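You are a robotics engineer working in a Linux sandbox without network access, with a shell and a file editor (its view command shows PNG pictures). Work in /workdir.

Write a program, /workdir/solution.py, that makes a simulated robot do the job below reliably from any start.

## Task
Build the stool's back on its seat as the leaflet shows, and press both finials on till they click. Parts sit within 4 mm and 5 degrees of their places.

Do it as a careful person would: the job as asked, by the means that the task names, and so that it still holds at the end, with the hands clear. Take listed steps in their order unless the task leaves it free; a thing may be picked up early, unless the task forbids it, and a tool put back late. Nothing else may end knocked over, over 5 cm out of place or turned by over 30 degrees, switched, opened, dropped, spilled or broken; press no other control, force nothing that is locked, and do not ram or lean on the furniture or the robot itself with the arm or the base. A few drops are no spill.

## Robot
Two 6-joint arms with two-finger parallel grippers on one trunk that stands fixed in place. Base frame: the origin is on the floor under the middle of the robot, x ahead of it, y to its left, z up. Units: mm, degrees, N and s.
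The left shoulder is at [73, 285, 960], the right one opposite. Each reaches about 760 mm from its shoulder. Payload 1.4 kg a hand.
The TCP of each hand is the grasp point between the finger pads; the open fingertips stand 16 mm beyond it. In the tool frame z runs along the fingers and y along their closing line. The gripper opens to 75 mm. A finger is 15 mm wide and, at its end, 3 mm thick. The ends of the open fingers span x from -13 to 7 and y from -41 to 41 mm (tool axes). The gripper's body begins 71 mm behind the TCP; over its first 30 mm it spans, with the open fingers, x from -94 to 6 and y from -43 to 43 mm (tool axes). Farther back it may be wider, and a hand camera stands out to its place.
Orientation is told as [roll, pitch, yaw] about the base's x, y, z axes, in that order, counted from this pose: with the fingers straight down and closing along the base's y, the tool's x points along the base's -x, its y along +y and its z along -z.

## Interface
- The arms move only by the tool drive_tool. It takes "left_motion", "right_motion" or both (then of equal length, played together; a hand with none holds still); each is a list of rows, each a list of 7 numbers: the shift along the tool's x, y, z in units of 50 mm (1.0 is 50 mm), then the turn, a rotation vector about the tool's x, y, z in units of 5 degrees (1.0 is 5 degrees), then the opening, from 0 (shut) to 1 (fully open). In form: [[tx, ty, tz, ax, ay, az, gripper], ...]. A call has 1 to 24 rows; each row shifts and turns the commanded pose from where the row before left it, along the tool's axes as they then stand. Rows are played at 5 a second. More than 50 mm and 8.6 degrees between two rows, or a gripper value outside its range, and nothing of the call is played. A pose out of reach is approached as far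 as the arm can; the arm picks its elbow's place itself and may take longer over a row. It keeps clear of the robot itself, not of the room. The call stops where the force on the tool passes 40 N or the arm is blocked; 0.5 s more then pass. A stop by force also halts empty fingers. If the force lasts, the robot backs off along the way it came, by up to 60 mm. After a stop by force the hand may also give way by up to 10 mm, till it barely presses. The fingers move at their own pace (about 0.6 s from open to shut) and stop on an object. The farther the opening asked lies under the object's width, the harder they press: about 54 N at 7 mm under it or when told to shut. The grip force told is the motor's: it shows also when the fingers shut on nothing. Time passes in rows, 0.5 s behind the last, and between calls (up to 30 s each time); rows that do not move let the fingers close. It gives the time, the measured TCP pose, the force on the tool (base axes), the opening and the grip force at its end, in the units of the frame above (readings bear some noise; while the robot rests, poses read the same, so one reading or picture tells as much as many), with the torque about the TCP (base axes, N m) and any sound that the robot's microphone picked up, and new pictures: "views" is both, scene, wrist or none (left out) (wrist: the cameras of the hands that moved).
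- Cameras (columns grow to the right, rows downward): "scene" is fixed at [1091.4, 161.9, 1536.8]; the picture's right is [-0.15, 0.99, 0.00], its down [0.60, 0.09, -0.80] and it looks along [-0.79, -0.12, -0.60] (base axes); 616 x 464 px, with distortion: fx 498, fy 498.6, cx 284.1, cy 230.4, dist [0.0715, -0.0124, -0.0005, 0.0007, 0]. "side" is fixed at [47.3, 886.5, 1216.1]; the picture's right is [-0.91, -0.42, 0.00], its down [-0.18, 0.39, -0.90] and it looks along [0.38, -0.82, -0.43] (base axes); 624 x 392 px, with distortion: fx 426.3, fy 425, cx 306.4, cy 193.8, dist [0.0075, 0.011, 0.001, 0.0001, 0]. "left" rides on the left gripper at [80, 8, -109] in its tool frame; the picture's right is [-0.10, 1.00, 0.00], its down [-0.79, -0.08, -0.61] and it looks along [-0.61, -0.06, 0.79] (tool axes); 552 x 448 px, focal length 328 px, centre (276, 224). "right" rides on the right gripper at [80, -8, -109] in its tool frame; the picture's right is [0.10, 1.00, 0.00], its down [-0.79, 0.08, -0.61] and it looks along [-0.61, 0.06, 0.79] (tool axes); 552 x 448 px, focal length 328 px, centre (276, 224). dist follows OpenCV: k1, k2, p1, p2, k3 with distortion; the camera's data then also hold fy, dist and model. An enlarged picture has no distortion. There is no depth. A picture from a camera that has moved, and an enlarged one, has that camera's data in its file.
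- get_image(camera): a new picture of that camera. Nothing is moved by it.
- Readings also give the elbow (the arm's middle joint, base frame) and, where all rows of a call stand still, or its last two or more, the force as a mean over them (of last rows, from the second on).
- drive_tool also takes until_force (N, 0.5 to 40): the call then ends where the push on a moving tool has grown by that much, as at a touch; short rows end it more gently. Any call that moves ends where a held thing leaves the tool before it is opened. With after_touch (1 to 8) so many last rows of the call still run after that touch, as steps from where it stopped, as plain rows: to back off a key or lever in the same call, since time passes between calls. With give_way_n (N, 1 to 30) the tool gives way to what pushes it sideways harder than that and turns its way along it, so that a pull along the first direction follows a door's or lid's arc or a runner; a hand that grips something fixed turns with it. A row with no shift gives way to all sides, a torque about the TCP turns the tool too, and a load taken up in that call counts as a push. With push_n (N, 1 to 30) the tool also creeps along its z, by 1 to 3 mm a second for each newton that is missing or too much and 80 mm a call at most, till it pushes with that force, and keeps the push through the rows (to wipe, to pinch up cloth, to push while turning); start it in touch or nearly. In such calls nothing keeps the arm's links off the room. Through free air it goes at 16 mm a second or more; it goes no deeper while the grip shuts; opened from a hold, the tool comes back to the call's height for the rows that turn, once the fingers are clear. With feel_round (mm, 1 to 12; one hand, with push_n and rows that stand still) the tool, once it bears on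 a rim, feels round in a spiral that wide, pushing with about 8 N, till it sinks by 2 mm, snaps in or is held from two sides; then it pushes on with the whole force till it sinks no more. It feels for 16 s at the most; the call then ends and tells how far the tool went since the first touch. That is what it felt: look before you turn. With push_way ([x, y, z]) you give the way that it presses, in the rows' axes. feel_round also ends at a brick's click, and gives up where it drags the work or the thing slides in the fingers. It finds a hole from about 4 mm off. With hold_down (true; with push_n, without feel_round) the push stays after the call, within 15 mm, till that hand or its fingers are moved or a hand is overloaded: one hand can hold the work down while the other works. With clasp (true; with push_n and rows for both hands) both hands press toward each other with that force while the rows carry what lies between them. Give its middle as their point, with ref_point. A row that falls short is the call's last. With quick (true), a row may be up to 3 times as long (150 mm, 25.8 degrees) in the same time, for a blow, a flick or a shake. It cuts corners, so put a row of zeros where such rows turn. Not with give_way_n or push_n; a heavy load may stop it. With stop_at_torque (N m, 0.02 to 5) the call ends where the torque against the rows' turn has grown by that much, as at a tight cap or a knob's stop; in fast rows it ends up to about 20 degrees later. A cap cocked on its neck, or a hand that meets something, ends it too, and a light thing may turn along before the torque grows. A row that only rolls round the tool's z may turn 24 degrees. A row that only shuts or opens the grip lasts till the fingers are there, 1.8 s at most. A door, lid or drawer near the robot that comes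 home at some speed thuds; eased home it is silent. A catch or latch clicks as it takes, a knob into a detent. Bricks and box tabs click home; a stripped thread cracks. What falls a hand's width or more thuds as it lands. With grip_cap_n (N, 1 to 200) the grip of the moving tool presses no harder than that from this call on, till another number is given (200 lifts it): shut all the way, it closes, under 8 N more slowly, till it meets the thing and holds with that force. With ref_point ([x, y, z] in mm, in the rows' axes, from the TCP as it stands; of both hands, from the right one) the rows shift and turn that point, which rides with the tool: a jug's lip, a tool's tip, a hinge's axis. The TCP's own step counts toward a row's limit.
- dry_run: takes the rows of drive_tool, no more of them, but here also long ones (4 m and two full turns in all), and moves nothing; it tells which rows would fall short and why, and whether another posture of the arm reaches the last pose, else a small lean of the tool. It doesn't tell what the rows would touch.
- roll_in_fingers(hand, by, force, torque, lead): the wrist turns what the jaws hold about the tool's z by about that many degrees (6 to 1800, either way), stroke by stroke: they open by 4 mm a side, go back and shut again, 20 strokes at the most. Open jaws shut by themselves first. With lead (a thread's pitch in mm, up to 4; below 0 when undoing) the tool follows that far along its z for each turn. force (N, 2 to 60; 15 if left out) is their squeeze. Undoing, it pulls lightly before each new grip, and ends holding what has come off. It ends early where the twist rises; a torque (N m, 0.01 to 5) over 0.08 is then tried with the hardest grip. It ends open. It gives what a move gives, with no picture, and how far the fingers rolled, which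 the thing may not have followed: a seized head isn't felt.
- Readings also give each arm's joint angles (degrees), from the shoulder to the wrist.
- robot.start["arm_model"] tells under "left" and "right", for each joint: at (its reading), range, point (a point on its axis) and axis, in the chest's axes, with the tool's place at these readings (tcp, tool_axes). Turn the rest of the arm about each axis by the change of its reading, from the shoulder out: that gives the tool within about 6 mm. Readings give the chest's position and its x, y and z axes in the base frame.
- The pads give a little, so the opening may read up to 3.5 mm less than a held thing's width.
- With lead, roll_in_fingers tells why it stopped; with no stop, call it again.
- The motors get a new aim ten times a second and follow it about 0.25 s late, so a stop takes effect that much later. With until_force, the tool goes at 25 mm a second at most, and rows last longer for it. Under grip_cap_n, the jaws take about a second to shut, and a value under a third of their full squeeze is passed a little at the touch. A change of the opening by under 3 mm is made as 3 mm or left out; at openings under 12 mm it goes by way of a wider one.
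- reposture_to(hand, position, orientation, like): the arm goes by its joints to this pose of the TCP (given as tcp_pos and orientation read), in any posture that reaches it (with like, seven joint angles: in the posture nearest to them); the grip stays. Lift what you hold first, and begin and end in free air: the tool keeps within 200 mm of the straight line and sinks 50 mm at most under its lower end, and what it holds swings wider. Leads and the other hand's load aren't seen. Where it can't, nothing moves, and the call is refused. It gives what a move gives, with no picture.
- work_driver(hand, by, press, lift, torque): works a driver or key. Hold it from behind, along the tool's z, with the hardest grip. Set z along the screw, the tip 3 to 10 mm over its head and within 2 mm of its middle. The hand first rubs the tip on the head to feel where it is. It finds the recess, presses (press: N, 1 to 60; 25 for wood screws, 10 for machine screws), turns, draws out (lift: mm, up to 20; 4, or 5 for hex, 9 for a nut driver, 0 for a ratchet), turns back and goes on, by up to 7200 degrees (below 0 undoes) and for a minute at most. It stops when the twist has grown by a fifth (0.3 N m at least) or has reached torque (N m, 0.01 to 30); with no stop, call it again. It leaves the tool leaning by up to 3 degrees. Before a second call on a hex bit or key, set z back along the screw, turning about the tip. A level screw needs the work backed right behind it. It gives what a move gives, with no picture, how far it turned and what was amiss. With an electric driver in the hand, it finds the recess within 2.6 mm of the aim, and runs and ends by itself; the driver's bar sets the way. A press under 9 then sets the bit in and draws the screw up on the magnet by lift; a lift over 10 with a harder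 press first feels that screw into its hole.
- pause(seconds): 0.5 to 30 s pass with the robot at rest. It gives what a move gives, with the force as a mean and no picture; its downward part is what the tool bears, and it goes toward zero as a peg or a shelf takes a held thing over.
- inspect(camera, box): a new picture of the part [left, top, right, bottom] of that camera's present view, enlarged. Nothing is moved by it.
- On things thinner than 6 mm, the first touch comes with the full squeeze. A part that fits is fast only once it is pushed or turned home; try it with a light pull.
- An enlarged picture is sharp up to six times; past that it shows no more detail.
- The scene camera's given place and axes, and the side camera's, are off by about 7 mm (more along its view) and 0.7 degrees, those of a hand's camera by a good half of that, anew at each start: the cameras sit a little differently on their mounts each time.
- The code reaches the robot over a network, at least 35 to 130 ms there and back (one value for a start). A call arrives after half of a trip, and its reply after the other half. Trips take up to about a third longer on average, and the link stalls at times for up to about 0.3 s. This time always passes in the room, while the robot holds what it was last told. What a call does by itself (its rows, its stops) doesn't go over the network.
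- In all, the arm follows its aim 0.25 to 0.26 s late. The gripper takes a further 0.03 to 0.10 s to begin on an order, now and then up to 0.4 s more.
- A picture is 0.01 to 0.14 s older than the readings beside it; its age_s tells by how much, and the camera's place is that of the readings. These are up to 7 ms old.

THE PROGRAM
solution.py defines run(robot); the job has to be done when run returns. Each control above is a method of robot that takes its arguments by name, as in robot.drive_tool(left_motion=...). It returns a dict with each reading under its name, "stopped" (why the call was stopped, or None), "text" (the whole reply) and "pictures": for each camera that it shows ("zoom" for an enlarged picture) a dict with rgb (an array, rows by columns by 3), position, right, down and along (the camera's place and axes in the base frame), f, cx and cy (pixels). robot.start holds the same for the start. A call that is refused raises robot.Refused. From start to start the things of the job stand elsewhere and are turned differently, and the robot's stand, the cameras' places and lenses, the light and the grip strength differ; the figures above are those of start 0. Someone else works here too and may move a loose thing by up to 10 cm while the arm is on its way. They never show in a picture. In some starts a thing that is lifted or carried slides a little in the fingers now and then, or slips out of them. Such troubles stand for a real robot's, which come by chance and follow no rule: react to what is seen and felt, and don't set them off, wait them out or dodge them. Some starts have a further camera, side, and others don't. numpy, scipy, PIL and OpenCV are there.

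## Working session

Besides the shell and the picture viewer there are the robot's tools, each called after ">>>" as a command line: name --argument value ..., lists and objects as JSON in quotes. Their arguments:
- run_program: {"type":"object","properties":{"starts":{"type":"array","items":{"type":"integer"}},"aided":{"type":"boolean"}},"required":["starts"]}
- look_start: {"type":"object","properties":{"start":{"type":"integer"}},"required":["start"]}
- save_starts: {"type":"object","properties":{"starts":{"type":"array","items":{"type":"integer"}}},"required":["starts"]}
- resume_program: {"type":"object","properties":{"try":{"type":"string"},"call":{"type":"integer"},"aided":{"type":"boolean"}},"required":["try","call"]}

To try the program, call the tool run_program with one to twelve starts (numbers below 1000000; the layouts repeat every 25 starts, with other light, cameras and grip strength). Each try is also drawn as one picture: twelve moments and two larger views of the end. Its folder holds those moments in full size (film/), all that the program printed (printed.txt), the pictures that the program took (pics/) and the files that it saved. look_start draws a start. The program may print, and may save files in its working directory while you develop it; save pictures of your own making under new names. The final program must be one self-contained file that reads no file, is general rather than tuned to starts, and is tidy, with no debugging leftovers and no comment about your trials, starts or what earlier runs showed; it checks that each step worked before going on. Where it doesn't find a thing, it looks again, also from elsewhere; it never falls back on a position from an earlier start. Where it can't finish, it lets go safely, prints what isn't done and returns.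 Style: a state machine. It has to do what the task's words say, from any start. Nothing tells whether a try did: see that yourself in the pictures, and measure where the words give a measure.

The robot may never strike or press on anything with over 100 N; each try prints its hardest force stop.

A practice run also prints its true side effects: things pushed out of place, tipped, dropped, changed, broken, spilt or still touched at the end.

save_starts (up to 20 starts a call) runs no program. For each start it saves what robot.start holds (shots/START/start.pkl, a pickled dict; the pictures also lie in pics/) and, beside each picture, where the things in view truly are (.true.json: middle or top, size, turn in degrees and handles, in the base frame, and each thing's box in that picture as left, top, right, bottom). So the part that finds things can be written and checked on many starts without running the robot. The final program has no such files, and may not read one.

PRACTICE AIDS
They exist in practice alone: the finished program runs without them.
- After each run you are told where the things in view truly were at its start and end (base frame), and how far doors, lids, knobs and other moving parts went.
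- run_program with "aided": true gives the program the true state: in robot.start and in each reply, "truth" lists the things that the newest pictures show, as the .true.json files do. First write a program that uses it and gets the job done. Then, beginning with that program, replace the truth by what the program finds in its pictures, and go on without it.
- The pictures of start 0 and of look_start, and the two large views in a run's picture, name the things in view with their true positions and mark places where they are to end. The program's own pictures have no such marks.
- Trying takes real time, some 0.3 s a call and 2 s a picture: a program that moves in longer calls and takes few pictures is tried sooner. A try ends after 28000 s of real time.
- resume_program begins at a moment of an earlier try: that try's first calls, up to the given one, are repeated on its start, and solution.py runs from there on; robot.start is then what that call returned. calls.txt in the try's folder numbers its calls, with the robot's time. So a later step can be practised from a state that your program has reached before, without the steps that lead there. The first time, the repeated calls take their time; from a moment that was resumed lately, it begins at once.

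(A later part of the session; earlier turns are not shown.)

```bash
cd /workdir && cat src/c_parts.py src/d_bench.py
```

```text
# ------------------------------------------------------------------------------------------- parts

class Part:
    """A kind of part. Its shape is points on its edges, each with the normals of the two faces that meet there."""

    def __init__(self, name, tint, edges, balls):
        self.name, self.tint, self.edges, self.balls = name, tint, np.array(edges, float), np.array(balls, float)
        self.middle = self.balls[:, :3].mean(0)
        self.turned, self.width = False, 0.0
        self.light_grip = 200                 # the grip in which it is lowered into place
        self.lying = np.eye(4)                # its pose when it lies on a top with its middle over the origin
        self.probes = np.zeros((0, 7))        # centre, radius and direction of slices, for a quick search
        self.grasps = np.zeros((0, 4, 4))     # tool poses in the part's frame
        self.grasp_costs, self.last_grasp_costs = np.zeros(0), np.zeros(0)

    def outline(self, eye):
        """The edge points on the outline as seen from eye (in the part's frame), and their outward normals."""
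        points, *faces = np.moveaxis(self.edges, 1, 0)
        first, second = ((normals * (eye - points)).sum(1) for normals in faces)
        normals = faces[0] * abs(second)[:, None] + faces[1] * abs(first)[:, None]
        points, normals = points[first * second < 0], unit(normals[first * second < 0])
        if self is FINIAL:  # its collar may be in line with its ball
            free = norm(np.cross(self.middle - points, unit(eye - points))) > 13.8
            points, normals = points[free], normals[free]
        return points, normals

    def lay(self, pitch, height):
        turned = frame(turn=[0, pitch, 0])
        self.lying = frame(-at(turned, self.middle) * [1, 1, 0] + height * UP) @ turned

    def allow(self, grasps, costs, last_costs):
        """Keeps the grasps in which the part is clear of the palm and the camera."""
        body = moved_balls(grasps, hand_balls(self.width)[2 * len(FINGER_SHAPE):])
        clear = (ball_distance(body[..., :3], [self.balls]) - body[..., 3]).min(-1) > 0
        self.grasps, self.grasp_costs, self.last_grasp_costs = grasps[clear], costs[clear], last_costs[clear]

    def twins(self, pose, rolls=(0,)):
        """The poses that look the same as this one and are worth trying for a grasp."""
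        if not self.turned:
            return pose[None]
        if lean(pose) < 35:
            return pose @ spun(np.arange(0, 360, 7.5))
        return pose @ spun(bearing(pose[2, :3]) + np.add.outer([0, 180], rolls).ravel())


def combinations(*choices):
    return [grid.ravel() for grid in np.meshgrid(*choices)]


def turned_part(name, profile, spacing):
    """A part turned on a lathe, from its heights and radii; the origin is the middle of its lower end."""
    profile = np.array(profile, float)
    corners = np.vstack([[0, 0], profile, [profile[-1, 0], 0]])
    faces = unit(np.diff(corners, axis=0)) * [1, -1]

    def normal(face, angle):
        return face[0] * heading(angle) + face[1] * UP

    edges = []
    for start, end, face in zip(corners[:-1], corners[1:], faces):
        count = round(norm(end - start) / spacing) * (face[0] > 0.3)
        for height, radius in start + np.outer((np.arange(count) + 0.5) / max(count, 1), end - start):
            edges += [(radius * heading(a) + height * UP, normal(face, a - 5), normal(face, a + 5))
                      for a in np.arange(0, 360, 10)]
    for (height, radius), below, above in zip(profile, faces[:-1], faces[1:]):
        if below[0] * above[1] > below[1] * above[0]:
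            edges += [(radius * heading(a) + height * UP, normal(below, a), normal(above, a))
                      for a in np.linspace(0, 360, int(2 * np.pi * radius / 1.5), endpoint=False)]
    widest = profile[:, 1].max()
    heights = np.linspace(profile[0, 1], profile[-1, 0] - profile[-1, 1], int(profile[-1, 0] / widest) + 1)
    balls = [[0, 0, height, np.interp(height + np.array([-4, 0, 4]), *profile.T).max()] for height in heights]
    part = Part(name, "pale", edges, balls)
    part.turned = True
    return part


def make_peg(name, profile, width, belly):
    part = turned_part(name, profile, 4.5)
    part.width, part.light_grip = width, 4
    part.lay(90, width / 2)
    part.probes = np.array([np.r_[ball, way * UP] for ball in part.balls[::2] for way in (1, -1)])
    heights, depths, tilts = combinations([belly, belly + 30], [0, 9], np.arange(-86, 87, 4))
    costs = (heights > belly) * 3.0 + depths / 4
    part.allow(hand_pose(np.outer(heights, UP), 0, tilts) @ frame(np.outer(-depths, UP)), costs,
               np.where((tilts > 45) & (tilts < 80), ((tilts - 56) / 7) ** 2, np.inf))
    return part


def make_finial():
    ball = [(22 - 15 * np.cos(angle), 15 * np.sin(angle)) for angle in np.radians(np.arange(40, 175, 12))]
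    part = turned_part("finial", [(0, 11), (4, 11), (8, 8.5)] + ball, 3.0)
    part.width, part.middle, part.balls = 30.0, 22 * UP, np.array([[0, 0, 22, 15], [0, 0, 7, 10.0]])
    part.lay(79, 10.8)
    part.probes = np.array([np.r_[part.balls[0], way] for way in np.vstack([heading(np.arange(0, 360, 45)), UP, -UP])])
    across, last = np.arange(-45, 126, 5), np.arange(0, 41, 5)
    yaws, styles = combinations(np.arange(0, 360, 12), range(9))
    tilts, depths = np.array([(-25, 4), (-10, 4), (5, 4), (20, 4), (35, 4), (45, 4), (43, 9), (46, 9), (49, 9)])[styles].T
    askew = inverse(part.lying) @ hand_pose(15 * UP, yaws, tilts) @ frame(np.outer(-depths, UP))
    part.allow(np.vstack([hand_pose(part.middle, 0, np.r_[last, across]) @ frame(-4 * UP), askew]),
               np.r_[0 * last, 0 * across, depths / 2 + 8 * np.sin(np.radians(yaws)) ** 2],
               np.r_[((last - 10) / 12) ** 2, np.full(len(across) + len(yaws), np.inf)])
    return part


def make_rail(inner=117.0, outer=147.0, span=75.0, height=32.0):
    """The origin is the middle of its arc, level with its underside."""
    edges, levels = [], np.arange(2, height, 4)
    for radius, out in ((inner, -1), (outer, 1)):
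        for a in np.linspace(-span, span, 51):
            edges += [(radius * heading(a) + z * UP, out * heading(a), up * UP) for z, up in ((0, -1), (height, 1))]
            edges += [(radius * heading(a) + z * UP, out * heading(a - 1.5), out * heading(a + 1.5))
                      for z in levels if out > 0]
    for a in (-span, span):
        end = heading(a + np.sign(a) * 90)
        edges += [(radius * heading(a) + z * UP, end, up * UP)
                  for radius in np.arange(inner + 2, outer, 3) for z, up in ((0, -1), (height, 1))]
        edges += [(radius * heading(a) + z * UP, end, out * heading(a))
                  for radius, out in ((inner, -1), (outer, 1)) for z in np.arange(1.5, height, 3)]
    angles = np.linspace(6 - span, span - 6, 19)
    part = Part("rail", "brown", edges, np.c_[132 * heading(angles) + height / 2 * UP, np.full(19, 18.0)])
    part.width, part.middle = outer - inner, np.array([88.6, 0, height / 2])
    part.lay(0, 0)
    ends = [np.r_[ball[:3], 16, way * unit(ball[:3] * [1, 1, 0])] for ball in part.balls[[0, -1]] for way in (1, -1)]
    sides = [np.r_[ball[:3], 20, heading(a + way)] for ball, a in zip(part.balls, angles) for way in (90, -90)]
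    part.probes = np.array(2 * ends + sides + 2 * ends)
    angles, ways, tilts = combinations(np.arange(-50, 51, 5), [90, -90], np.arange(-20, 46, 5))
    part.allow(hand_pose(132 * heading(angles) + 20 * UP, angles + ways, tilts), (angles / 25) ** 2, (tilts / 40) ** 2)
    return part


def joined(pieces):
    """Parts in their places, as one shape."""
    edges = [part.edges @ pose[:3, :3].T + np.outer([1, 0, 0], place(pose)) for part, pose in pieces]
    return Part("group", pieces[0][0].tint, np.vstack(edges), np.vstack([moved_balls(pose, part.balls) for part, pose in pieces]))


SPINDLE = make_peg("spindle", [(0, 6), (24, 6), (52, 8.5), (68, 8.5), (144, 5), (158, 5), (164, 2.75)], 17, 64)
POST = make_peg("post", [(0, 8), (20, 8), (20, 12), (36, 12), (42.5, 9.5), (59, 12), (88, 12), (134, 9.5), (142, 13),
                         (150, 13), (150, 8), (180, 8), (183, 6.5), (183, 5), (191, 5), (194, 3.5)], 24, 72)
FINIAL, RAIL = make_finial(), make_rail()
PIN = turned_part("pin", [(0, 5), (8, 5), (11, 3.5)], 1.0)  # the top of a post
RACK_TOP, RACK_FLOOR = -3.0, -23.0
PLAIN, SURE, CERTAIN = 0.35, 0.55, 0.8  # shares of its outline at which a part counts as seen


def edge_scores(view, part, poses, points, normals, reach):
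    """How well the picture shows an edge of this part at each point, for each pose; and where it is too dark."""
    local = (inverse(view.camera) @ poses).astype(np.float32)
    spots = apply(local, points.astype(np.float32))
    turned = normals.astype(np.float32) @ local[:, :3, :3].transpose(0, 2, 1)
    tangents = spots[..., :2] / np.maximum(spots[..., 2:], 1)
    pixels, outward = tangents * view.focal + view.centre, unit(turned[..., :2] - tangents * turned[..., 2:])
    deep, inner, outer, far = (view.sample(view.layer(part.tint), pixels + way * outward)
                               for way in (-reach - 1.5, -reach, reach, reach + 1.5))
    step = np.log((inner[..., :3] + 12) / (outer[..., :3] + 12))
    mean = step.mean(-1, keepdims=True)
    contrast = np.sqrt(0.3 * mean[..., 0] ** 2 + 1.5 * ((step - mean) ** 2).sum(-1))
    fading = np.clip((deep[..., 3] - far[..., 3]) / 0.3, -1, 1)
    scores = np.minimum(deep[..., 3] / 0.3, 1) * (0.7 * contrast / (contrast + 0.15) + 0.3 * fading)
    dark = (deep[..., 0] < 45) & (deep[..., 3] < 0.15)
    return np.where(dark, 0.25, scores), dark


def fit(part, views, pose, spread, about=None, rounds=20):
    """The pose near this one whose outline the views show best, and the share of the outline that they show.

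    spread is the doubt in shift and turn along the axes of the frame about.
    """
    about = frame(at(pose, part.middle)) if about is None else about
    spread = np.array(spread, float)

    def posed(changes):
        return about @ frame(changes[:, :3] * spread[:3], changes[:, 3:] * spread[3:]) @ inverse(about) @ pose

    def outlines(best):
        for view in views:
            points, normals = part.outline(place(inverse(best) @ view.camera))
            shown = view.shows(apply(best, points))
            if shown.sum() > 5:
                yield view, points[shown], normals[shown]

    def ranked(changes, shown, reach):
        poses, worth = posed(changes), -0.25 * (changes ** 2).sum(1)
        for view, points, normals in shown:
            worth += edge_scores(view, part, poses, points, normals, reach)[0].sum(1)
        return changes[np.argsort(-worth)]

    trials = np.vstack([np.zeros(6), 1.2 * CHANCE.normal(size=(60 * rounds, 6))]) * (spread > 0)
    lines = (np.eye(6)[spread > 0, None] * np.linspace(-1, 1, 17)[:, None] ** 3).reshape(-1, 6) * 2
    for number, reach in enumerate(np.geomspace(3.5, 1.0, rounds)):
        if number % 4 == 0:
            shown = list(outlines(posed(trials[:1])[0]))
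        elite = ranked(trials, shown, reach)[:max(12, 40 - 2 * number)]
        a, b, c = elite[CHANCE.integers(len(elite), size=(3, 110))]
        noise = CHANCE.normal(size=a.shape) * (CHANCE.random(a.shape) < 0.35) * 0.6 * 0.85 ** number * (spread > 0)
        trials = np.vstack([elite, a + CHANCE.uniform(0, 0.9, (len(a), 1)) * (b - c) + noise]
                           + [elite[0] + lines] * (number % 3 == 1))
    best = posed(trials[:4].mean(0)[None])
    results = [edge_scores(view, part, best, points, normals, 1.5) for view, points, normals in outlines(best[0])]
    good = sum((scores > 0.38).sum() for scores, _ in results)
    return best[0], good / (sum((1 - 0.7 * dark).sum() for _, dark in results) + 5)


def peaks(image, least, apart):
    """The local maxima of an image that reach least, highest first."""
    tops = np.argwhere((image >= least) & (image == cv2.dilate(image, np.ones((apart, apart)))))
    return [tuple(top) for top in tops[np.argsort(-image[tuple(tops.T)])]]


def find_pegs(views, low, high):
    """The spindles and posts that stand in the rack between two corners, as part and pose."""
    columns = []
    for height in np.arange(12, 130, 13):
        plans = [view.plan(view.layer("pale"), low, high, height, 2.0) for view in views]
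        pale = [np.where(plan[..., 0] < 40, 0.5, np.minimum(plan[..., 3] / 0.6, 1)) for plan, _ in plans]
        columns.append(np.prod(np.array(pale) + 0.05, 0) ** (1.5 / len(views)))
    standing, points = cv2.GaussianBlur(np.mean(columns, 0).astype(np.float32), (0, 0), 1.5), plans[0][1]
    feet = [frame(np.r_[points[spot][:2], RACK_FLOOR]) for spot in peaks(standing, 0.5, 19)[:14]]
    pegs = []
    for part, count, least in ((POST, 2, SURE), (SPINDLE, 6, PLAIN)):
        fits = [fit(part, views, foot, [3, 3, 1, 0.8, 0.8, 0], rounds=10) for foot in feet]
        best = [k for k in np.argsort([-quality for _, quality in fits])[:count] if fits[k][1] > least]
        pegs += [(part, frame(np.r_[at(fits[k][0], part.middle)[:2], RACK_FLOOR])) for k in best]
        feet = [foot for k, foot in enumerate(feet) if k not in best]
    return pegs


def find_red_blocks(views, low, high, step=3.0):
    """The corners of the red things on the table (the rack and the seat's stops), the largest first."""
    votes = []
    for view in views:
        (red, points), (pale, _) = (view.plan(view.layer(tint), low, high, -9.0, step) for tint in ("red", "pale"))
        votes.append(np.where((red[..., 3] < 0.5) & ((red[..., 0] < 75) | (pale[..., 3] > 0.5)), 0, 2 * red[..., 3] - 1))
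    red = cv2.GaussianBlur(np.sum(votes, 0).astype(np.float32), (0, 0), 1.0) > 0.4
    _, _, stats, _ = cv2.connectedComponentsWithStats(cv2.morphologyEx(red.astype(np.uint8), cv2.MORPH_OPEN, np.ones((3, 3))))
    return [(points[top, left, :2], points[top + rows - 1, left + columns - 1, :2])
            for left, top, columns, rows, area in sorted(stats[1:], key=lambda row: -row[4]) if area * step ** 2 > 300]


def share_shown(part, view, pose):
    if not view.frames(at(pose, part.middle)[None])[0]:
        return 0.0
    return view.shows(apply(pose, part.outline(place(inverse(pose) @ view.camera))[0][::3])).mean()


def likely_poses(part, view, low, high):
    """Poses in which the part might lie on a top between two corners, and how well their slices match the view."""
    step = 8.0 if part is RAIL else 4.0
    x, y = combinations(np.arange(low[0], high[0], step), np.arange(low[1], high[1], step))
    spots = np.c_[x, y, 0 * x]
    spots[:, 2] = view.space.ground(spots)
    turns = spun(np.arange(0, 360, 360 if part is FINIAL else 8)) @ part.lying
    eye, (red, _, _, likeness) = place(view.camera), cv2.split(view.layer(part.tint))
    if part.turned:
        likeness *= np.clip(4 * (red / (cv2.blur(red, (61, 61)) + 1) - 0.7), 0, 1)
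    for ball in [ball for name, balls in view.space.things.items() if name not in view.ignore for ball in balls]:
        if view.frames(ball[None, :3])[0]:
            radius = (ball[3] + 5) * view.focal / norm(ball[:3] - eye) + 2
            cv2.circle(likeness, view.pixels(ball[None, :3])[0].astype(int).tolist(), int(radius), 0, -1)
    core = apply(turns, part.probes[[len(part.probes) // 2], :3])[:, 0]
    likely = np.nonzero(view.sample(likeness, view.pixels(spots + core[:, None])) > 0.3)
    poses, scores = frame(spots[likely[1]]) @ turns[likely[0]], []
    for some in np.array_split(poses, len(poses) // 20000 + 1):
        centres = apply(some, part.probes[:, :3])
        across = unit(np.cross(part.probes[:, 4:] @ some[:, :3, :3].transpose(0, 2, 1), centres - eye))
        inner, outer = (view.sample(likeness, view.pixels(centres + across * reach[:, None]))
                        for reach in (0.5 * part.probes[:, 3], part.probes[:, 3] + 5))
        scores.append(np.minimum(inner - outer, 0.5).mean(1))
    scores = np.concatenate(scores)
    poses, scores = poses[scores > 0.05], scores[scores > 0.05]
    free = view.space.gap(moved_balls(poses, part.balls), view.ignore) > -8
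    return poses[free], scores[free]


def find_lying(part, views, low, high):
    """Poses in which the views agree that this part lies on a top, with their quality, the best first."""
    tables = [likely_poses(part, view, low, high) for view in views]
    middles = [at(poses, part.middle) for poses, _ in tables]
    guesses = []
    for (poses, scores), own in zip(tables, middles):
        left = scores.copy()
        for _ in range(5):
            if left.max(initial=0) < 0.15:
                break
            pose, middle = poses[left.argmax()], own[left.argmax()]
            left[norm(own - middle) < 25] = 0
            opinions = [(others[norm(theirs - middle) < 14].max(initial=0), norm(place(view.camera) - middle), view)
                        for view, (_, others), theirs in zip(views, tables, middles) if share_shown(part, view, pose) > 0.7]
            if opinions:
                support = sum(score for score, _, _ in opinions) / (len(opinions) + 0.3)
                guesses.append((support, pose, max(opinions, key=lambda opinion: opinion[0] - opinion[1] / 2000)[2]))
    found = []
    for support, pose, view in sorted(guesses, key=lambda guess: -guess[0]):
        if support > 0.12 and len(found) < 4 and all(norm(at(pose, part.middle) - at(other, part.middle)) > 25 for other, _ in found):
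            found.append(settle(part, [view], pose, rounds=10))
    return sorted((pair for pair in found if pair[1] > SURE), key=lambda pair: -pair[1])


def settle(part, views, pose, rounds=20):
    """Fits a part that rests on a top near this pose; a finial may have rolled, fallen or stood up, a peg lie either way."""
    middle = at(pose, part.middle)
    about = frame(middle) @ spun(bearing(pose[:3, 2]))
    if part is RAIL:
        return fit(part, views, pose, [6, 6, 1, 0.3, 0.3, 7], frame(place(pose)), rounds + 4)
    if part is FINIAL:
        ground = middle * [1, 1, 0] + (middle[2] - (22 if lean(pose) < 35 else 15)) * UP
        trials = [(frame(ground), [5, 5, 1.5, 0, 0, 0])]
        trials += [(frame(ground) @ spun(yaw) @ part.lying, [5, 5, 1.5, 0, 0, 25]) for yaw in range(0, 360, 60)]
        pose, spread = max(((fit(part, views, guess, spread, rounds=8), spread) for guess, spread in trials),
                           key=lambda trial: trial[0][1])
        return fit(part, views, pose[0], np.array(spread) / 2, rounds=rounds)
    if lean(pose) < 35:
        return fit(part, views, pose, [3, 3, 2, 1, 1, 0], rounds=rounds)
    leaning = len(views) > 1
    return max((fit(part, views, about @ spun(yaw) @ inverse(about) @ pose, [8, 4, 2 + 6 * leaning, 0, 1.5 + 5 * leaning, 5],
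                    about, rounds) for yaw in (0, 180)), key=lambda trial: trial[1])


# ------------------------------------------------------------------------------------------- bench

ARC_MIDDLE = np.array([95.0, 0, 0])
WORK_AREA = np.array([[-230.0, -610], [350, 600]])
PARKED = np.array([-12.0, -12, 100, 62, 90, 0])
FIXTURES = {
    "table": box([-600, -1200, TABLE - 100], [900, 1200, TABLE]),
    "seat": box([-146, -161, TABLE], [30, 161, 0], 25),
    "seat's round": box([-161, -161, TABLE], [161, 161, 0], 161),
    "leaflet": box([212, 110, TABLE], [500, 560, 240]),
}


class Bench:
    """The two arms, their cameras and what is known to stand round them."""

    def __init__(self, robot):
        self.robot = robot
        self.arms = self.left, self.right = Arm(robot, "left"), Arm(robot, "right")
        self.space = Space(self.arms)
        self.space.boxes["unseen"] = box([-600, -1200, TABLE - 100], [900, 1200, 165])

    def other(self, arm):
        return self.right if arm is self.left else self.left

    def nearest_first(self, point):
        return sorted(self.arms, key=lambda arm: norm(arm.foot - point))

    def picture(self, arm, around=None, ignore=()):
        """A new view; with around, enlarged to show those points."""
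        if around is None:
            picture = self.robot.get_image(camera=arm.name)["pictures"][arm.name]
        else:
            pixels = rays(arm.pose @ arm.lens(), around) * FOCAL + PICTURE / 2
            size = PICTURE * np.clip(((np.ptp(pixels, axis=0) + 50) / PICTURE).max(), 0.25, 1)
            low = np.clip((pixels.min(0) + pixels.max(0) - size) / 2, 0, PICTURE - size)
            picture = self.robot.inspect(camera=arm.name, box=[int(edge) for edge in (*low, *low + size)])["pictures"]["zoom"]
        return View(arm, picture, self.space, ignore)

    def park(self, arm):
        if abs(arm.joints - PARKED).max() > 5:
            arm.sweep(self.space.route(arm, PARKED))

    def travel(self, arm, pose):
        """Takes the hand to a pose; the other arm makes way first where it has to."""
        goal, other = arm.solve(pose), self.other(arm)
        if room(goal) < 1:
            raise Trouble(f"the {arm.name} arm cannot reach the place")
        balls = arm.balls(np.linspace(arm.joints, goal, 12)[4:])
        if (ball_distance(balls[..., :3], [other.balls(other.joints)], 100.0) - balls[..., 3]).min() < 45:
            self.park(other)
        try:
            waypoints = self.space.route(arm, goal)
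        except Trouble:
            self.park(other)
            waypoints = self.space.route(arm, goal)
        arm.sweep(waypoints)

    def go_look(self, arm, target, azimuth, elevation, distance, roll=0.0, above=16.0, see=None, ignore=()):
        """Brings the camera near the wanted place, where it is free and sees the points see; False if it cannot."""
        changes = CHANCE.normal(size=(400, 5)) * np.linspace(0, 1.8, 400)[:, None]
        wanted = np.array([azimuth, elevation, distance, roll, above])
        azimuth, elevation, distance, roll, above = (wanted + changes * [14, 7, 0.12 * distance, 12, 2.0]).T
        elevation = np.radians(np.minimum(elevation, 86))[:, None]
        eyes = target + distance[:, None] * (np.cos(elevation) * heading(azimuth) + np.sin(elevation) * UP)
        joints = arm.solve(eye_pose(eyes, target, roll, above) @ inverse(arm.lens()))
        good = np.flatnonzero(room(joints) > 7)
        good = good[self.space.clearance(arm, joints[good]) > 25][:150]
        costs = (changes[good] ** 2).sum(1)
        if see is not None and len(good):
            costs -= 60 * self.space.in_sight(eyes[good], see, [self.other(arm).screen()], ignore).mean(1)
        for goal in joints[good[np.argsort(costs)][:3]]:
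            try:
                waypoints = self.space.route(arm, goal)
            except Trouble:
                continue
            arm.sweep(waypoints)
            return True
        return False

    def look_down(self, target, turn=0.0, elevation=60, distance=330, **options):
        """A view of a point by the nearer arm that can take one, from that arm's side turned by turn; or None."""
        for arm in self.nearest_first(target):
            other = self.other(arm)
            if norm((place(other.pose) - target)[:2]) < 260:
                self.park(other)
            arm.opening = FULL_OPENING
            if self.go_look(arm, target, bearing(arm.foot - target) + arm.side * turn, elevation, distance, **options):
                return self.picture(arm, ignore=options.get("ignore", ()))
        return None

    def find_seat(self):
        """Finds the arc of holes and makes it the frame of all places."""
        arm = self.left
        for target in [(70, 0, 0), (70, 140, 0), (70, -140, 0), (200, 0, 0), (-30, 0, 0)]:
            if not self.go_look(arm, np.array(target, float), 170, 53, 420):
                continue
            view = self.picture(arm)
            arc = find_arc(view)
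            if arc is None:
                continue
            for each in self.arms:
                each.expected[SHIFT] = at(inverse(arc), SHOULDERS[each.name] - FIRST_LOOK)
                each.expected[0] = -each.side * turn_of(arc)[2]
                each.spread[0], each.spread[SHIFT] = 5, 35
                each.error, each.doubt = each.expected.copy(), np.diag(each.spread ** 2)
            if register(view, least=6):
                self.space.boxes = dict(FIXTURES)
                self.space.boxes["unseen left"] = box([-200, 230, TABLE], [900, 1200, 120])
                self.space.boxes["unseen right"] = box([-200, -1200, TABLE], [900, -215, 175])
                return view
            for each in self.arms:
                each.error[SHIFT], each.error[0] = SHOULDERS[each.name] - FIRST_LOOK, 0
        raise Trouble("the seat's holes were not found")

    def learn_arm(self, arm):
        """Looks at the holes from several sides, to learn the arm's errors and the camera's place and tint."""
        home, views = bearing(arm.foot - ARC_MIDDLE), []
        for azimuth, elevation, distance, roll in [
                (0, 55, 380, 0), (-28, 45, 330, 25), (25, 40, 330, -25), (0, 55, 290, 35), (-8, 22, 260, 0),
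                (-35, 30, 270, -20), (15, 50, 300, 0), (-15, 35, 300, 10), (0, 45, 350, -15)]:
            if len(views) < 5 and self.go_look(arm, ARC_MIDDLE, home + arm.side * azimuth, elevation, distance, roll):
                view = self.picture(arm)
                views += [view] if register(view, least=5) else []
        if len(views) < 4:
            raise Trouble(f"the {arm.name} arm's errors could not be learnt")
        arm.white, close_views = table_white(views), []
        for azimuth in (0, 20, -20, 35):
            if self.go_look(arm, np.zeros(3), home + azimuth, 48, 250, above=6):
                close_views.append(self.picture(arm))
                shift = find_fingertips(close_views)
                if shift is not None:
                    arm.expected[LENS_SHIFT], arm.spread[LENS_SHIFT] = shift, [0.7, 0.4, 0.9]
                    calibrate(arm, 3)
                    register(close_views[-1])
                    arm.learnt = True
                    return views + close_views
        raise Trouble(f"the {arm.name} fingertips were not found")

    def survey(self, views):
        """Maps the rack and the seat's stops and adds to the views; returns the pegs in the rack as part and pose."""
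        for x, y, elevation in [(20, 350, 58), (-110, -340, 74), (40, -340, 60), (220, -300, 54)]:
            views += filter(None, [self.look_down(np.array([x, y, TABLE]), 0, elevation, 450, above=19)])
        blocks = find_red_blocks(views, *WORK_AREA)
        if not blocks or (blocks[0][1] - blocks[0][0]).min() < 90:
            raise Trouble("the rack was not found")
        middle, rack_views = np.r_[np.mean(blocks[0], 0), 40], []
        for turn in (-15, 35, -52):
            rack_views += filter(None, [self.look_down(middle, turn, 50, 400, above=17)])
        if len(rack_views) < 2:
            raise Trouble("the rack could not be looked at")
        views += rack_views
        for number, (low, high) in enumerate(find_red_blocks(views, *WORK_AREA)):
            self.space.boxes[f"block {number}"] = box([*low, TABLE], [*high, -12 if number else RACK_TOP])
        low, high, _ = self.space.boxes["block 0"]
        return find_pegs(rack_views, low - 10, high + 10)
```

```bash
cd /workdir && cat src/e_plan.py src/f_job.py
```

```text
# ---------------------------------------------------------------------------------------- planning

SPARE = 26.0      # how much wider than a part the fingers open
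LIFT = 45.0


class Goal:
    """A place in the finished back.

    Its part first meets the others at entry above it; the points marks must be in line by then. The mates
    are shapes that stand in place before it, each with the doubt about its pose.
    """

    def __init__(self, name, part, origin, entry, tolerance=1.2, marks=((0, 0, 0),), mates=()):
        self.name, self.part, self.pose = name, part, frame(origin)
        self.entry, self.tolerance, self.marks, self.mates = entry, tolerance, np.array(marks, float), mates

    def holds(self, pose):
        """Whether a part with this pose sits in this place."""
        return norm(apply(pose, self.marks) - apply(self.pose, self.marks)).max() < 3.5 and lean(pose) < 4.5


POST_HOLES = {"left": 7, "right": 0}
PEG_GOALS = {hole: Goal(f"spindle {hole}", SPINDLE, HOLES[hole] - 20 * UP, 20) for hole in range(6, 0, -1)}
PEG_GOALS.update({hole: Goal(f"{side} post", POST, HOLES[hole] - 20 * UP, 20) for side, hole in POST_HOLES.items()})
ALL_PEGS = joined([(goal.part, goal.pose) for goal in PEG_GOALS.values()]), [2, 2, 1.5, 0.25, 0.25, 0.25]
RAIL_GOAL = Goal("rail", RAIL, 130 * UP, 44, 2.2, HOLES[[0, 7]], [ALL_PEGS])
FINIAL_GOALS = [Goal(f"{side} finial", FINIAL, HOLES[hole] + 162 * UP, 12,
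                     mates=[ALL_PEGS, (joined([(PIN, frame(HOLES[hole] + 163 * UP))]), [0.8, 0.8, 0.3, 0, 0, 0])])
                for side, hole in POST_HOLES.items()]
GOALS = [*PEG_GOALS.values(), RAIL_GOAL, *FINIAL_GOALS]


class Piece:
    """One of the parts on the bench, where it was last seen."""

    def __init__(self, name, part, pose):
        self.name, self.part, self.pose = name, part, pose
        self.fresh = False    # whether it has been seen closely since the last move

    @property
    def racked(self):
        return self.part in (SPINDLE, POST) and lean(self.pose) < 35 and norm(place(self.pose)) > 170


class Move:
    """One carry: an arm takes a piece with the hand at a pose and brings it to a stop or, with none, to the goal."""

    def __init__(self, cost, piece, goal, arm, hand, stop):
        self.cost, self.piece, self.goal, self.arm, self.hand, self.stop = cost, piece, goal, arm, hand, stop
        self.failures = 0


class Planner:
    """Chooses arms and grasps, and stops at which a part is put down and taken anew."""

    STOP_COST = 14.0

    def __init__(self, space):
        self.space = space

    def rate(self, arm, piece, poses, grasps, rise=LIFT, least_gap=2):
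        """For each pose of the piece and each grasp, the cost (infinite where it cannot be done) and the hand's pose."""
        twins = [piece.part.twins(pose, (0, -12, 12) if len(poses) == 1 else (0,)) for pose in poses]
        hands = np.concatenate(twins)[:, None] @ grasps
        able = (abs(hands[..., 2, 1]) < 0.35) & (hands[..., 2, 2] < 0.1)
        joints = arm.solve(np.array([hands[able], frame(rise * UP) @ hands[able], hands[able] @ frame([0, 0, -BACK_OFF])]))
        rooms, gaps = room(joints).min(0), np.full(able.sum(), -99.0)
        gaps[rooms > 4] = self.space.clearance(arm, joints[:, rooms > 4], piece.part.width + SPARE,
                                               ignore=[piece.name, "left", "right"], laden=False).min(0)
        strain = ((joints[0, :, 4] - 90) / 40) ** 2 + ((20 - rooms).clip(0) / 6) ** 2 + ((14 - gaps).clip(0) / 4) ** 2
        strain += norm(place(hands[able]) - arm.foot) / 200
        costs = np.full(able.shape, np.inf)
        costs[able] = np.where(gaps > least_gap, strain + (hands[able][:, 2, 1] / 0.2) ** 2, np.inf)
        ends = np.cumsum([len(each) for each in twins])
        best = np.array([first + costs[first:last].argmin(0) for first, last in zip(np.r_[0, ends], ends)])
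        return costs[best, np.arange(len(grasps))], hands[best, np.arange(len(grasps))]

    def stops(self, piece):
        """Free places to put the piece down, and their costs: the rail beside the seat, the others on it."""
        part = piece.part
        if part is RAIL:
            x, y, yaws = combinations([-20, 15, 50], np.sign(at(piece.pose, part.middle)[1]) * np.array([335, 375]), range(0, 360, 15))
        elif part is FINIAL:
            x, y, yaws = combinations([-112, -70], [-105, -35, 35, 105], range(0, 360, 20))
        else:
            x, y, yaws = combinations([-40], [-55, 0, 55], range(0, 360, 20))
        poses = frame(np.c_[x, y, 0 * x + TABLE * (part is RAIL)]) @ spun(yaws) @ part.lying
        if part is FINIAL:
            poses = np.vstack([poses, frame(np.c_[x, y, 0 * x][yaws == 0])])
        gaps = self.space.gap(moved_balls(poses, part.balls), [piece.name])
        costs = ((45 - gaps).clip(0) / 15) ** 2 + (part is FINIAL) * (place(poses)[:, 0] + 120) / 25
        return poses[gaps > 18], costs[gaps > 18]

    def best_move(self, piece, goal, with_stops):
        """The first move of the cheapest way to the goal; its cost is infinite where there is none."""
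        part, arms, tables = piece.part, self.space.arms, []
        stops, stop_costs = self.stops(piece) if with_stops else (np.zeros((0, 4, 4)), np.zeros(0))
        for arm in arms:
            first, hands = self.rate(arm, piece, [piece.pose], part.grasps)
            last = self.rate(arm, piece, [goal.pose], part.grasps, goal.entry + 25)[0] + part.last_grasp_costs
            worth_trying = np.union1d(*(np.argsort(costs[0] + part.grasp_costs)[:30] for costs in (first, last)))
            if part.turned:
                worth_trying = np.union1d(worth_trying, np.flatnonzero(part.grasp_costs < 2.5))
            between = np.full((len(stops), len(part.grasps)), np.inf)
            if len(stops):
                between[:, worth_trying] = self.rate(arm, piece, stops, part.grasps[worth_trying])[0]
            taking = np.vstack([first, between]) + part.grasp_costs
            if part is FINIAL:  # it goes on its pin only after standing upright, which leaves no doubt about its axis
                taking[np.ix_(lean(np.array([piece.pose, *stops])) > 35, np.isfinite(part.last_grasp_costs))] = np.inf
            tables.append((taking, np.vstack([between, last]), hands[0]))
        to_go = np.r_[np.full(len(stops), np.inf), 0]
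        for _ in range(3):
            onward = [(taking[1:] + (putting + to_go[:, None]).min(0)).min(1) for taking, putting, _ in tables]
            to_go[:-1] = np.min(onward, 0) + stop_costs + self.STOP_COST
        totals = np.array([taking[0] + putting + to_go[:, None] for taking, putting, _ in tables])
        which, stop, grasp = np.unravel_index(totals.argmin(), totals.shape)
        return Move(totals.min(), piece, goal, arms[which], tables[which][2][grasp], stops[stop] if stop < len(stops) else None)

    def plan(self, pieces, goals):
        """The best next move for any of these pieces and goals, or None."""
        for with_stops, limit in ((False, 24), (True, np.inf)):
            move = min((self.best_move(piece, goal, with_stops) for piece in pieces for goal in goals), key=lambda move: move.cost)
            if move.cost < limit:
                return move
        return None

    def ease(self, piece):
        return min((self.rate(arm, piece, [piece.pose], piece.part.grasps)[0] + piece.part.grasp_costs).min()
                   for arm in self.space.arms)

    def gets_shut_in(self, piece):
        """Whether the piece is easier to take now than with the rack empty and the back built."""
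        things, now = self.space.things, self.ease(piece)
        self.space.things = {goal.name: moved_balls(goal.pose, goal.part.balls) for goal in GOALS}
        later, self.space.things = self.ease(piece), things
        return now + 1.5 < later


# ----------------------------------------------------------------------------------- state machine

SEARCH_SPOTS = [(x, y) for x in (-100, 70, 230) for y in (-450, -220, 0, 330) if x < 200 or y < 100]
CLICK = "snap"


class Job:
    """Each state is a method that returns the next state; a Trouble leads to recover."""

    def __init__(self, robot):
        self.bench = Bench(robot)
        self.space, self.planner = self.bench.space, Planner(self.bench.space)
        self.views, self.loose, self.placed = [], [], {}
        self.piece_count, self.rack_places, self.early = 0, [], []
        self.piece = self.move = self.in_hand = self.target = None
        self.lost_at, self.searches = ARC_MIDDLE, Counter()
        self.setbacks, self.anchor = 0, self.find_seat  # the anchor is the state at which work begins anew

    def run(self, state):
        while state is not None:
            try:
                state = state()
            except (Trouble, self.bench.robot.Refused) as trouble:
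                print(trouble)
                self.setbacks += 1
                state = self.recover if self.setbacks < 12 else self.give_up

    # ---- what is known

    @property
    def open_goals(self):
        """The goals that may be worked on now: the next one, or both finials."""
        goals = [goal for goal in GOALS if goal not in self.placed]
        return goals if goals and goals[0].part is FINIAL else goals[:1]

    @property
    def missing(self):
        """The kind of part to search for, if any: one that is needed now, or that was not searched for yet."""
        known = Counter(piece.part for piece in self.loose)
        for part, count in Counter(goal.part for goal in GOALS if goal not in self.placed).items():
            if known[part] < count and (not self.searches[part] or (part is self.open_goals[0].part and not known[part])):
                return part
        return None

    def note(self, piece, pose):
        piece.pose = pose
        self.space.things[piece.name] = moved_balls(pose, piece.part.balls)

    def add(self, part, pose):
        self.piece_count += 1
        piece = Piece(f"{part.name} no. {self.piece_count}", part, pose)
        self.loose.append(piece)
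        self.note(piece, pose)
        return piece

    def forget(self, piece):
        self.loose.remove(piece)
        self.space.things.pop(piece.name, None)
        self.lost_at, self.searches[piece.part] = at(piece.pose, piece.part.middle), 0

    def book(self, piece, goal):
        self.note(piece, goal.pose)
        self.loose.remove(piece)
        self.placed[goal], self.setbacks = piece, 0

    def is_new(self, part, pose, ignore=None):
        """Whether no known piece is in this place."""
        others = [balls for name, balls in self.space.things.items() if name != ignore]
        return np.median(ball_distance(apply(pose, part.balls[:, :3]), others)) > 4

    # ---- states: getting to know the bench

    def find_seat(self):
        self.views, self.anchor = [self.bench.find_seat()], self.learn
        return self.learn

    def learn(self):
        for arm in self.bench.arms:
            if not arm.learnt:
                self.bench.park(self.bench.other(arm))
                self.views += self.bench.learn_arm(arm)
        self.anchor = self.survey
        return self.survey

    def survey(self):
        for part, pose in self.bench.survey(self.views):
            self.add(part, pose).fresh = True
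            self.rack_places.append(pose)
        for part, count, views in ((RAIL, 1, self.views[-7:]), (FINIAL, 2, self.views)):
            for pose, _ in find_lying(part, views, *WORK_AREA):
                if count and self.is_new(part, pose):
                    self.add(part, pose)
                    count -= 1
        del self.space.boxes["unseen left"], self.space.boxes["unseen right"]
        self.views, self.anchor = [], self.choose
        self.early = [piece for piece in self.loose if piece.part is FINIAL and self.planner.gets_shut_in(piece)]
        return self.choose

    def choose(self):
        """Picks the next piece and its move."""
        if not self.open_goals:
            return self.finish
        if self.missing:
            return self.search
        self.early = [piece for piece in self.early if piece in self.loose]
        goals = FINIAL_GOALS if self.early else self.open_goals
        pieces = self.early[:1] or [piece for piece in self.loose if piece.part is goals[0].part]
        pieces = [piece for piece in pieces if not piece.racked][:1] or pieces
        fresh = [piece for piece in pieces if piece.fresh]
        if not fresh:
            self.piece = pieces[0]
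            return self.look
        if goals[0].part is not FINIAL and goals[0].holds(fresh[0].pose):
            self.book(fresh[0], goals[0])
            return self.choose
        self.move = self.planner.plan(fresh, goals)
        if self.move is None:
            self.early = []
            for piece in pieces:
                piece.fresh = False
            self.loose.append(self.loose.pop(self.loose.index(pieces[0])))
            raise Trouble(f"no way was found to move a {goals[0].part.name}")
        self.piece = self.move.piece
        return self.take

    def look(self):
        """Looks closely at a loose piece, which may have been moved."""
        piece, part = self.piece, self.piece.part
        middle, points = at(piece.pose, part.middle), apply(piece.pose, part.balls[:, :3] + 6 * UP)
        elevation, distance, turns = {FINIAL: (64, 250, [0]), RAIL: (62, 420, [0])}.get(part, (52, 330, [-25, 25]))
        aside = (0, 20, -20)[self.setbacks % 3]
        views = [self.bench.look_down(middle, turn + aside, elevation, distance, see=points, ignore=[piece.name]) for turn in turns]
        views = [view for view in views if view]
        if not views:
            self.forget(piece)
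            raise Trouble(f"the {part.name} cannot be looked at")
        pose, quality = settle(part, views, piece.pose)
        if quality < CERTAIN:
            others = [pair for pair in find_lying(part, views, middle[:2] - 170, middle[:2] + 170)
                      if self.is_new(part, pair[0], piece.name)]
            pose, quality = max([(pose, quality)] + others, key=lambda pair: pair[1])
        if quality < SURE:
            self.forget(piece)
            raise Trouble(f"the {part.name} is not where it was")
        piece.fresh = norm(at(pose, part.middle) - middle) < 45
        self.note(piece, pose)
        return self.choose

    def search(self):
        """Looks over the bench for a missing piece, place by place, and from another side each time."""
        part = self.missing
        if self.searches[part] > 3:
            print(f"a {part.name} was not found")
            return self.give_up
        turn = (0, 35, -35, 15)[self.searches[part]]
        for spot in [self.lost_at[:2]] + sorted(SEARCH_SPOTS, key=lambda spot: norm(spot - self.lost_at[:2])):
            view = self.bench.look_down(np.r_[spot, TABLE], turn, 62, 430)
            found = find_lying(part, [view], *WORK_AREA) if view else []
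            if view and part in (SPINDLE, POST):
                upright = self.rack_places + [goal.pose for goal in PEG_GOALS.values()]
                found += [settle(part, [view], pose, 10) for pose in upright
                          if self.is_new(part, pose) and share_shown(part, view, pose) > 0.5]
            for pose, quality in sorted(found, key=lambda pair: -pair[1]):
                if quality > (SURE + CERTAIN) / 2 and self.is_new(part, pose):
                    self.add(part, pose)
                    return self.choose
        self.searches[part] += 1
        return self.choose

    # ---- the piece in the hand

    def hold(self, in_hand):
        self.in_hand = in_hand
        self.move.arm.load = np.zeros((0, 4)) if in_hand is None else moved_balls(in_hand, self.piece.part.balls)

    @property
    def held_pose(self):
        return self.move.arm.pose_at(self.move.arm.joints) @ self.in_hand

    @property
    def height(self):
        """How far the held piece is above its target."""
        return (at(self.held_pose, self.piece.part.middle) - at(self.target, self.piece.part.middle))[2]

    def hand_for(self, rise):
        """The hand's pose that holds the piece at this height over its target."""
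        return frame(rise * UP) @ self.target @ inverse(self.in_hand)

    def carry(self, poses, rise):
        """Takes the held piece to rise above the first of these poses at which the hand can put it down."""
        arm = self.move.arm
        for pose in poses:
            cost, hand = self.planner.rate(arm, self.piece, [pose], inverse(self.in_hand)[None], rise, least_gap=-6)
            if np.isfinite(cost[0, 0]):
                self.target = hand[0, 0] @ self.in_hand
                return self.bench.travel(arm, self.hand_for(rise))
        raise Trouble(f"the {self.piece.part.name} cannot be put there as it is held")

    def measure(self, views, doubt):
        """Finds how the held piece sits in the hand; it may have slid."""
        arm, part = self.move.arm, self.piece.part
        if arm.empty:
            raise Trouble(f"the {part.name} has slipped out")
        about = frame(place(arm.pose)) @ spun(bearing(arm.pose[:3, 1]) - 90)
        spread = np.array([1.5, 1.2, 1.5, 0.5, 3 if part is FINIAL else 1, 0 if part.turned else 0.6])
        pose, quality = fit(part, views, self.held_pose, spread * [doubt, 1, doubt, 1.5, doubt, 1.5], about)
        if quality < (SURE + CERTAIN) / 2:
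            pose, quality = max((pose, quality), fit(part, views, self.held_pose, spread * [6, 1.5, 6, 3, 8, 3], about, 28),
                                key=lambda pair: pair[1])
        if quality < PLAIN:
            raise Trouble(f"the held {part.name} is not seen")
        self.hold(inverse(arm.pose_at(arm.joints)) @ pose)

    def let_go(self):
        arm, piece = self.move.arm, self.piece
        arm.grip(piece.part.width + SPARE)
        self.hold(None)
        self.note(piece, self.target)
        arm.back_off()

    def last_look(self):
        """Where the hand's camera sees the piece; pegs in the rack are first placed by all of them together."""
        piece, part, pose = self.piece, self.piece.part, self.piece.pose
        group = [each for each in self.loose if each.racked] if piece.racked else [piece]
        view = self.bench.picture(self.move.arm, ignore=[each.name for each in group])
        spread = {FINIAL: [5, 5, 1.5, 0, 0, 0], RAIL: [5, 5, 1.5, 0.4, 0.4, 1.5]}.get(part, [5, 5, 1.5, 0.5, 0.5, 2.5])
        if piece.racked:
            pegs = joined([(each.part, each.pose) for each in group])
            pose = fit(pegs, [view], np.eye(4), [6, 6, 2.5, 0.3, 0.3, 0.7], frame(at(pose, part.middle)))[0] @ pose
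            spread = [0.8, 0.8, 0.3, 0.4, 0.4, 0]
        pose, quality = fit(part, [view], pose, spread)
        if quality < (PLAIN if piece.racked else SURE):
            raise Trouble(f"the {part.name} is not seen in front of the hand")
        return pose

    def post_observer(self):
        """Sets the other hand's camera where it sees the piece meet its mate from the side."""
        arm, goal = self.move.arm, self.move.goal
        observer, marks = self.bench.other(arm), apply(goal.pose, goal.marks) + goal.entry * UP
        middle, observer.opening = marks.mean(0), FULL_OPENING
        behind = bearing(place(arm.pose @ arm.lens()) - middle)
        azimuth = min(behind + 75, behind - 75, key=lambda side: abs(wrap(side - bearing(observer.foot - middle))))
        see = (marks[:, None] + np.outer([1, 8, 20, 35], UP)).reshape(-1, 3)
        wishes = [(middle + 40 * heading(0), bearing(observer.foot - middle), 28, 430)] if goal is RAIL_GOAL else []
        wishes += [(middle + 25 * UP, azimuth, 22, 290), (middle + 25 * UP, bearing(observer.foot - middle), 30, 330)]
        if not any(self.bench.go_look(observer, *wish, above=13, see=see) for wish in wishes):
            raise Trouble("the other camera finds no place to watch from")

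    def both_views(self, pose):
        """Views of the piece near this pose by both hands, each tied to what the piece is to meet."""
        arm, piece, goal = self.move.arm, self.piece, self.move.goal
        marks, balls = apply(goal.pose, goal.marks) + goal.entry * UP, moved_balls(pose, piece.part.balls)
        around = np.vstack([marks - (60 if goal.mates else 20) * UP, balls[:, :3]])
        views = [self.bench.picture(arm, ignore=[piece.name]), self.bench.picture(self.bench.other(arm), around, [piece.name])]
        for view in views:
            if not goal.mates:
                register(view, [hole for hole, each in PEG_GOALS.items() if each not in self.placed], least=1)
            view.screens.append(balls)
            for mate, spread in goal.mates:
                found, quality = fit(mate, [view], np.eye(4), spread, frame(marks.mean(0)))
                if quality > PLAIN:
                    view.correction = inverse(found) @ view.correction
            view.screens.pop()
        return views

    # ---- states: moving a piece

    def take(self):
        piece, part, arm, hand = self.piece, self.piece.part, self.move.arm, self.move.hand
        arm.opening, piece.fresh = part.width + SPARE, False
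        self.bench.travel(arm, hand @ frame([0, 0, -BACK_OFF]))
        seen = self.last_look()
        hand = seen @ inverse(piece.pose) @ hand
        arm.glide_to(hand @ frame([0, 0, -12]), 16)
        arm.approach(hand, -12 * hand[:3, 2], 1.8, tries=2)
        arm.grip(0)
        if not -5.5 < arm.width - part.width < (11 if part is FINIAL else 3):
            raise Trouble(f"the {part.name} was not gripped")
        off = inverse(arm.pose_at(arm.joints)) @ hand
        self.hold(frame(place(off) * [1, 0, 1], turn_of(off) * [0, 1, 0]) @ inverse(hand) @ seen)
        del self.space.things[piece.name]
        arm.rise(LIFT)
        return self.fit_in if self.move.stop is None else self.set_down

    def set_down(self):
        """Puts the piece down at a stop, to take it anew."""
        arm, piece = self.move.arm, self.piece
        stops, costs = self.planner.stops(piece)
        self.carry([self.move.stop] * (self.move.stop is not None) + list(stops[np.argsort(costs)]), 30)
        arm.glide_to(self.hand_for(-2), 6)
        for _ in range(2):
            if self.height > 0.5:
                arm.shift(-5 * UP, 4)
        self.let_go()
        self.early = [other for other in self.early if other is not piece]
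        self.loose.insert(0, self.loose.pop(self.loose.index(piece)))
        return self.choose

    def fit_in(self):
        """Lines the piece up over its place with both cameras and lowers it, again if it does not go in."""
        arm, goal = self.move.arm, self.move.goal
        self.carry([goal.pose], goal.entry + 25)
        self.post_observer()
        self.measure(self.both_views(self.held_pose), 2.5)
        for attempt in range(10):
            arm.approach(self.hand_for(goal.entry + 6), 18 * UP, 0.75 * goal.tolerance, apply(self.in_hand, goal.marks))
            self.measure(self.both_views(self.held_pose), 1)
            misses = apply(self.held_pose, goal.marks) - apply(goal.pose, goal.marks)
            if norm(misses[:, :2]).max() > goal.tolerance * (1 + attempt / 5) or lean(self.held_pose) > 2 + 4 * (goal.part is FINIAL):
                continue
            arm.sink(self.hand_for(0), 1.5, grip_cap_n=goal.part.light_grip)
            depth, aside = goal.entry - self.height, norm((place(arm.pose) - place(self.hand_for(0)))[:2])
            if depth > 0.35 * goal.entry and aside < 0.45 * depth:
                return self.press if goal.part is FINIAL else self.check
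            arm.grip(0)
            arm.glide_to(self.hand_for(goal.entry + 12), 6)
        raise Trouble(f"the {goal.name} does not go in")

    def press(self):
        """Pushes the finial down, harder and harder, till it clicks."""
        arm = self.move.arm
        rest, arm.heard = arm.joints, ""
        with suppress(Trouble):
            for force in range(10, 35, 4):
                if CLICK not in arm.heard:
                    arm.lean_on(rest, force)
        with suppress(Trouble):
            arm.lean_on(rest, 0)
        if CLICK not in arm.heard:
            raise Trouble("the finial does not click")
        self.book(self.piece, self.move.goal)
        self.let_go()
        return self.choose

    def check(self):
        """Lets go and makes sure that the piece sits in its place."""
        piece, goal = self.piece, self.move.goal
        self.let_go()
        spread = [1.5, 1.5, 5, 1.5, 1.5, 0 if piece.part.turned else 0.7]
        pose, quality = fit(piece.part, self.both_views(self.target), self.target, spread, frame(at(goal.pose, goal.marks.mean(0))))
        if quality < PLAIN or not goal.holds(pose):
            self.note(piece, pose)
            raise Trouble(f"the {goal.name} does not sit right")
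        self.book(piece, goal)
        return self.choose

    # ---- states: setbacks and the end

    def recover(self):
        """Brings the hands into free air. A held piece gets one more try, then it is put down; a lost one is searched for."""
        reply = self.bench.robot.pause(seconds=1.0)
        for arm in self.bench.arms:
            arm.read(reply)
        if self.in_hand is not None and self.move.arm.empty:
            self.piece.pose = self.held_pose
            self.forget(self.piece)
            self.hold(None)
        if self.in_hand is not None:
            self.move.failures += 1
            self.move.arm.grip(0)
            if self.space.clearance(self.move.arm, self.move.arm.joints) < 15:
                self.move.arm.rise(LIFT)
            return self.fit_in if self.move.stop is None and self.move.failures < 2 else self.set_down
        for arm in self.bench.arms:
            if self.space.clearance(arm, arm.joints) < 15 or arm.opening == 0:
                arm.grip(max(arm.opening, min(arm.width + SPARE, FULL_OPENING)))
                arm.back_off()
        return self.anchor

    def give_up(self):
        print("not done:", ", ".join(goal.name for goal in GOALS if goal not in self.placed))
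        if self.in_hand is not None:
            with suppress(Trouble, self.bench.robot.Refused):
                self.set_down()
        if self.in_hand is not None:
            self.target = self.held_pose
            with suppress(Trouble, self.bench.robot.Refused):
                balls = moved_balls(self.target, self.piece.part.balls)
                self.move.arm.shift((self.space.ground(balls[:, :3]) + balls[:, 3] - balls[:, 2]).max() * UP, 6)
            with suppress(Trouble, self.bench.robot.Refused):
                self.let_go()
        return self.finish

    def finish(self):
        for arm in self.bench.arms:
            with suppress(Trouble, self.bench.robot.Refused):
                self.bench.park(arm)
        return None


def run(robot):
    job = Job(robot)
    job.run(job.find_seat)
```

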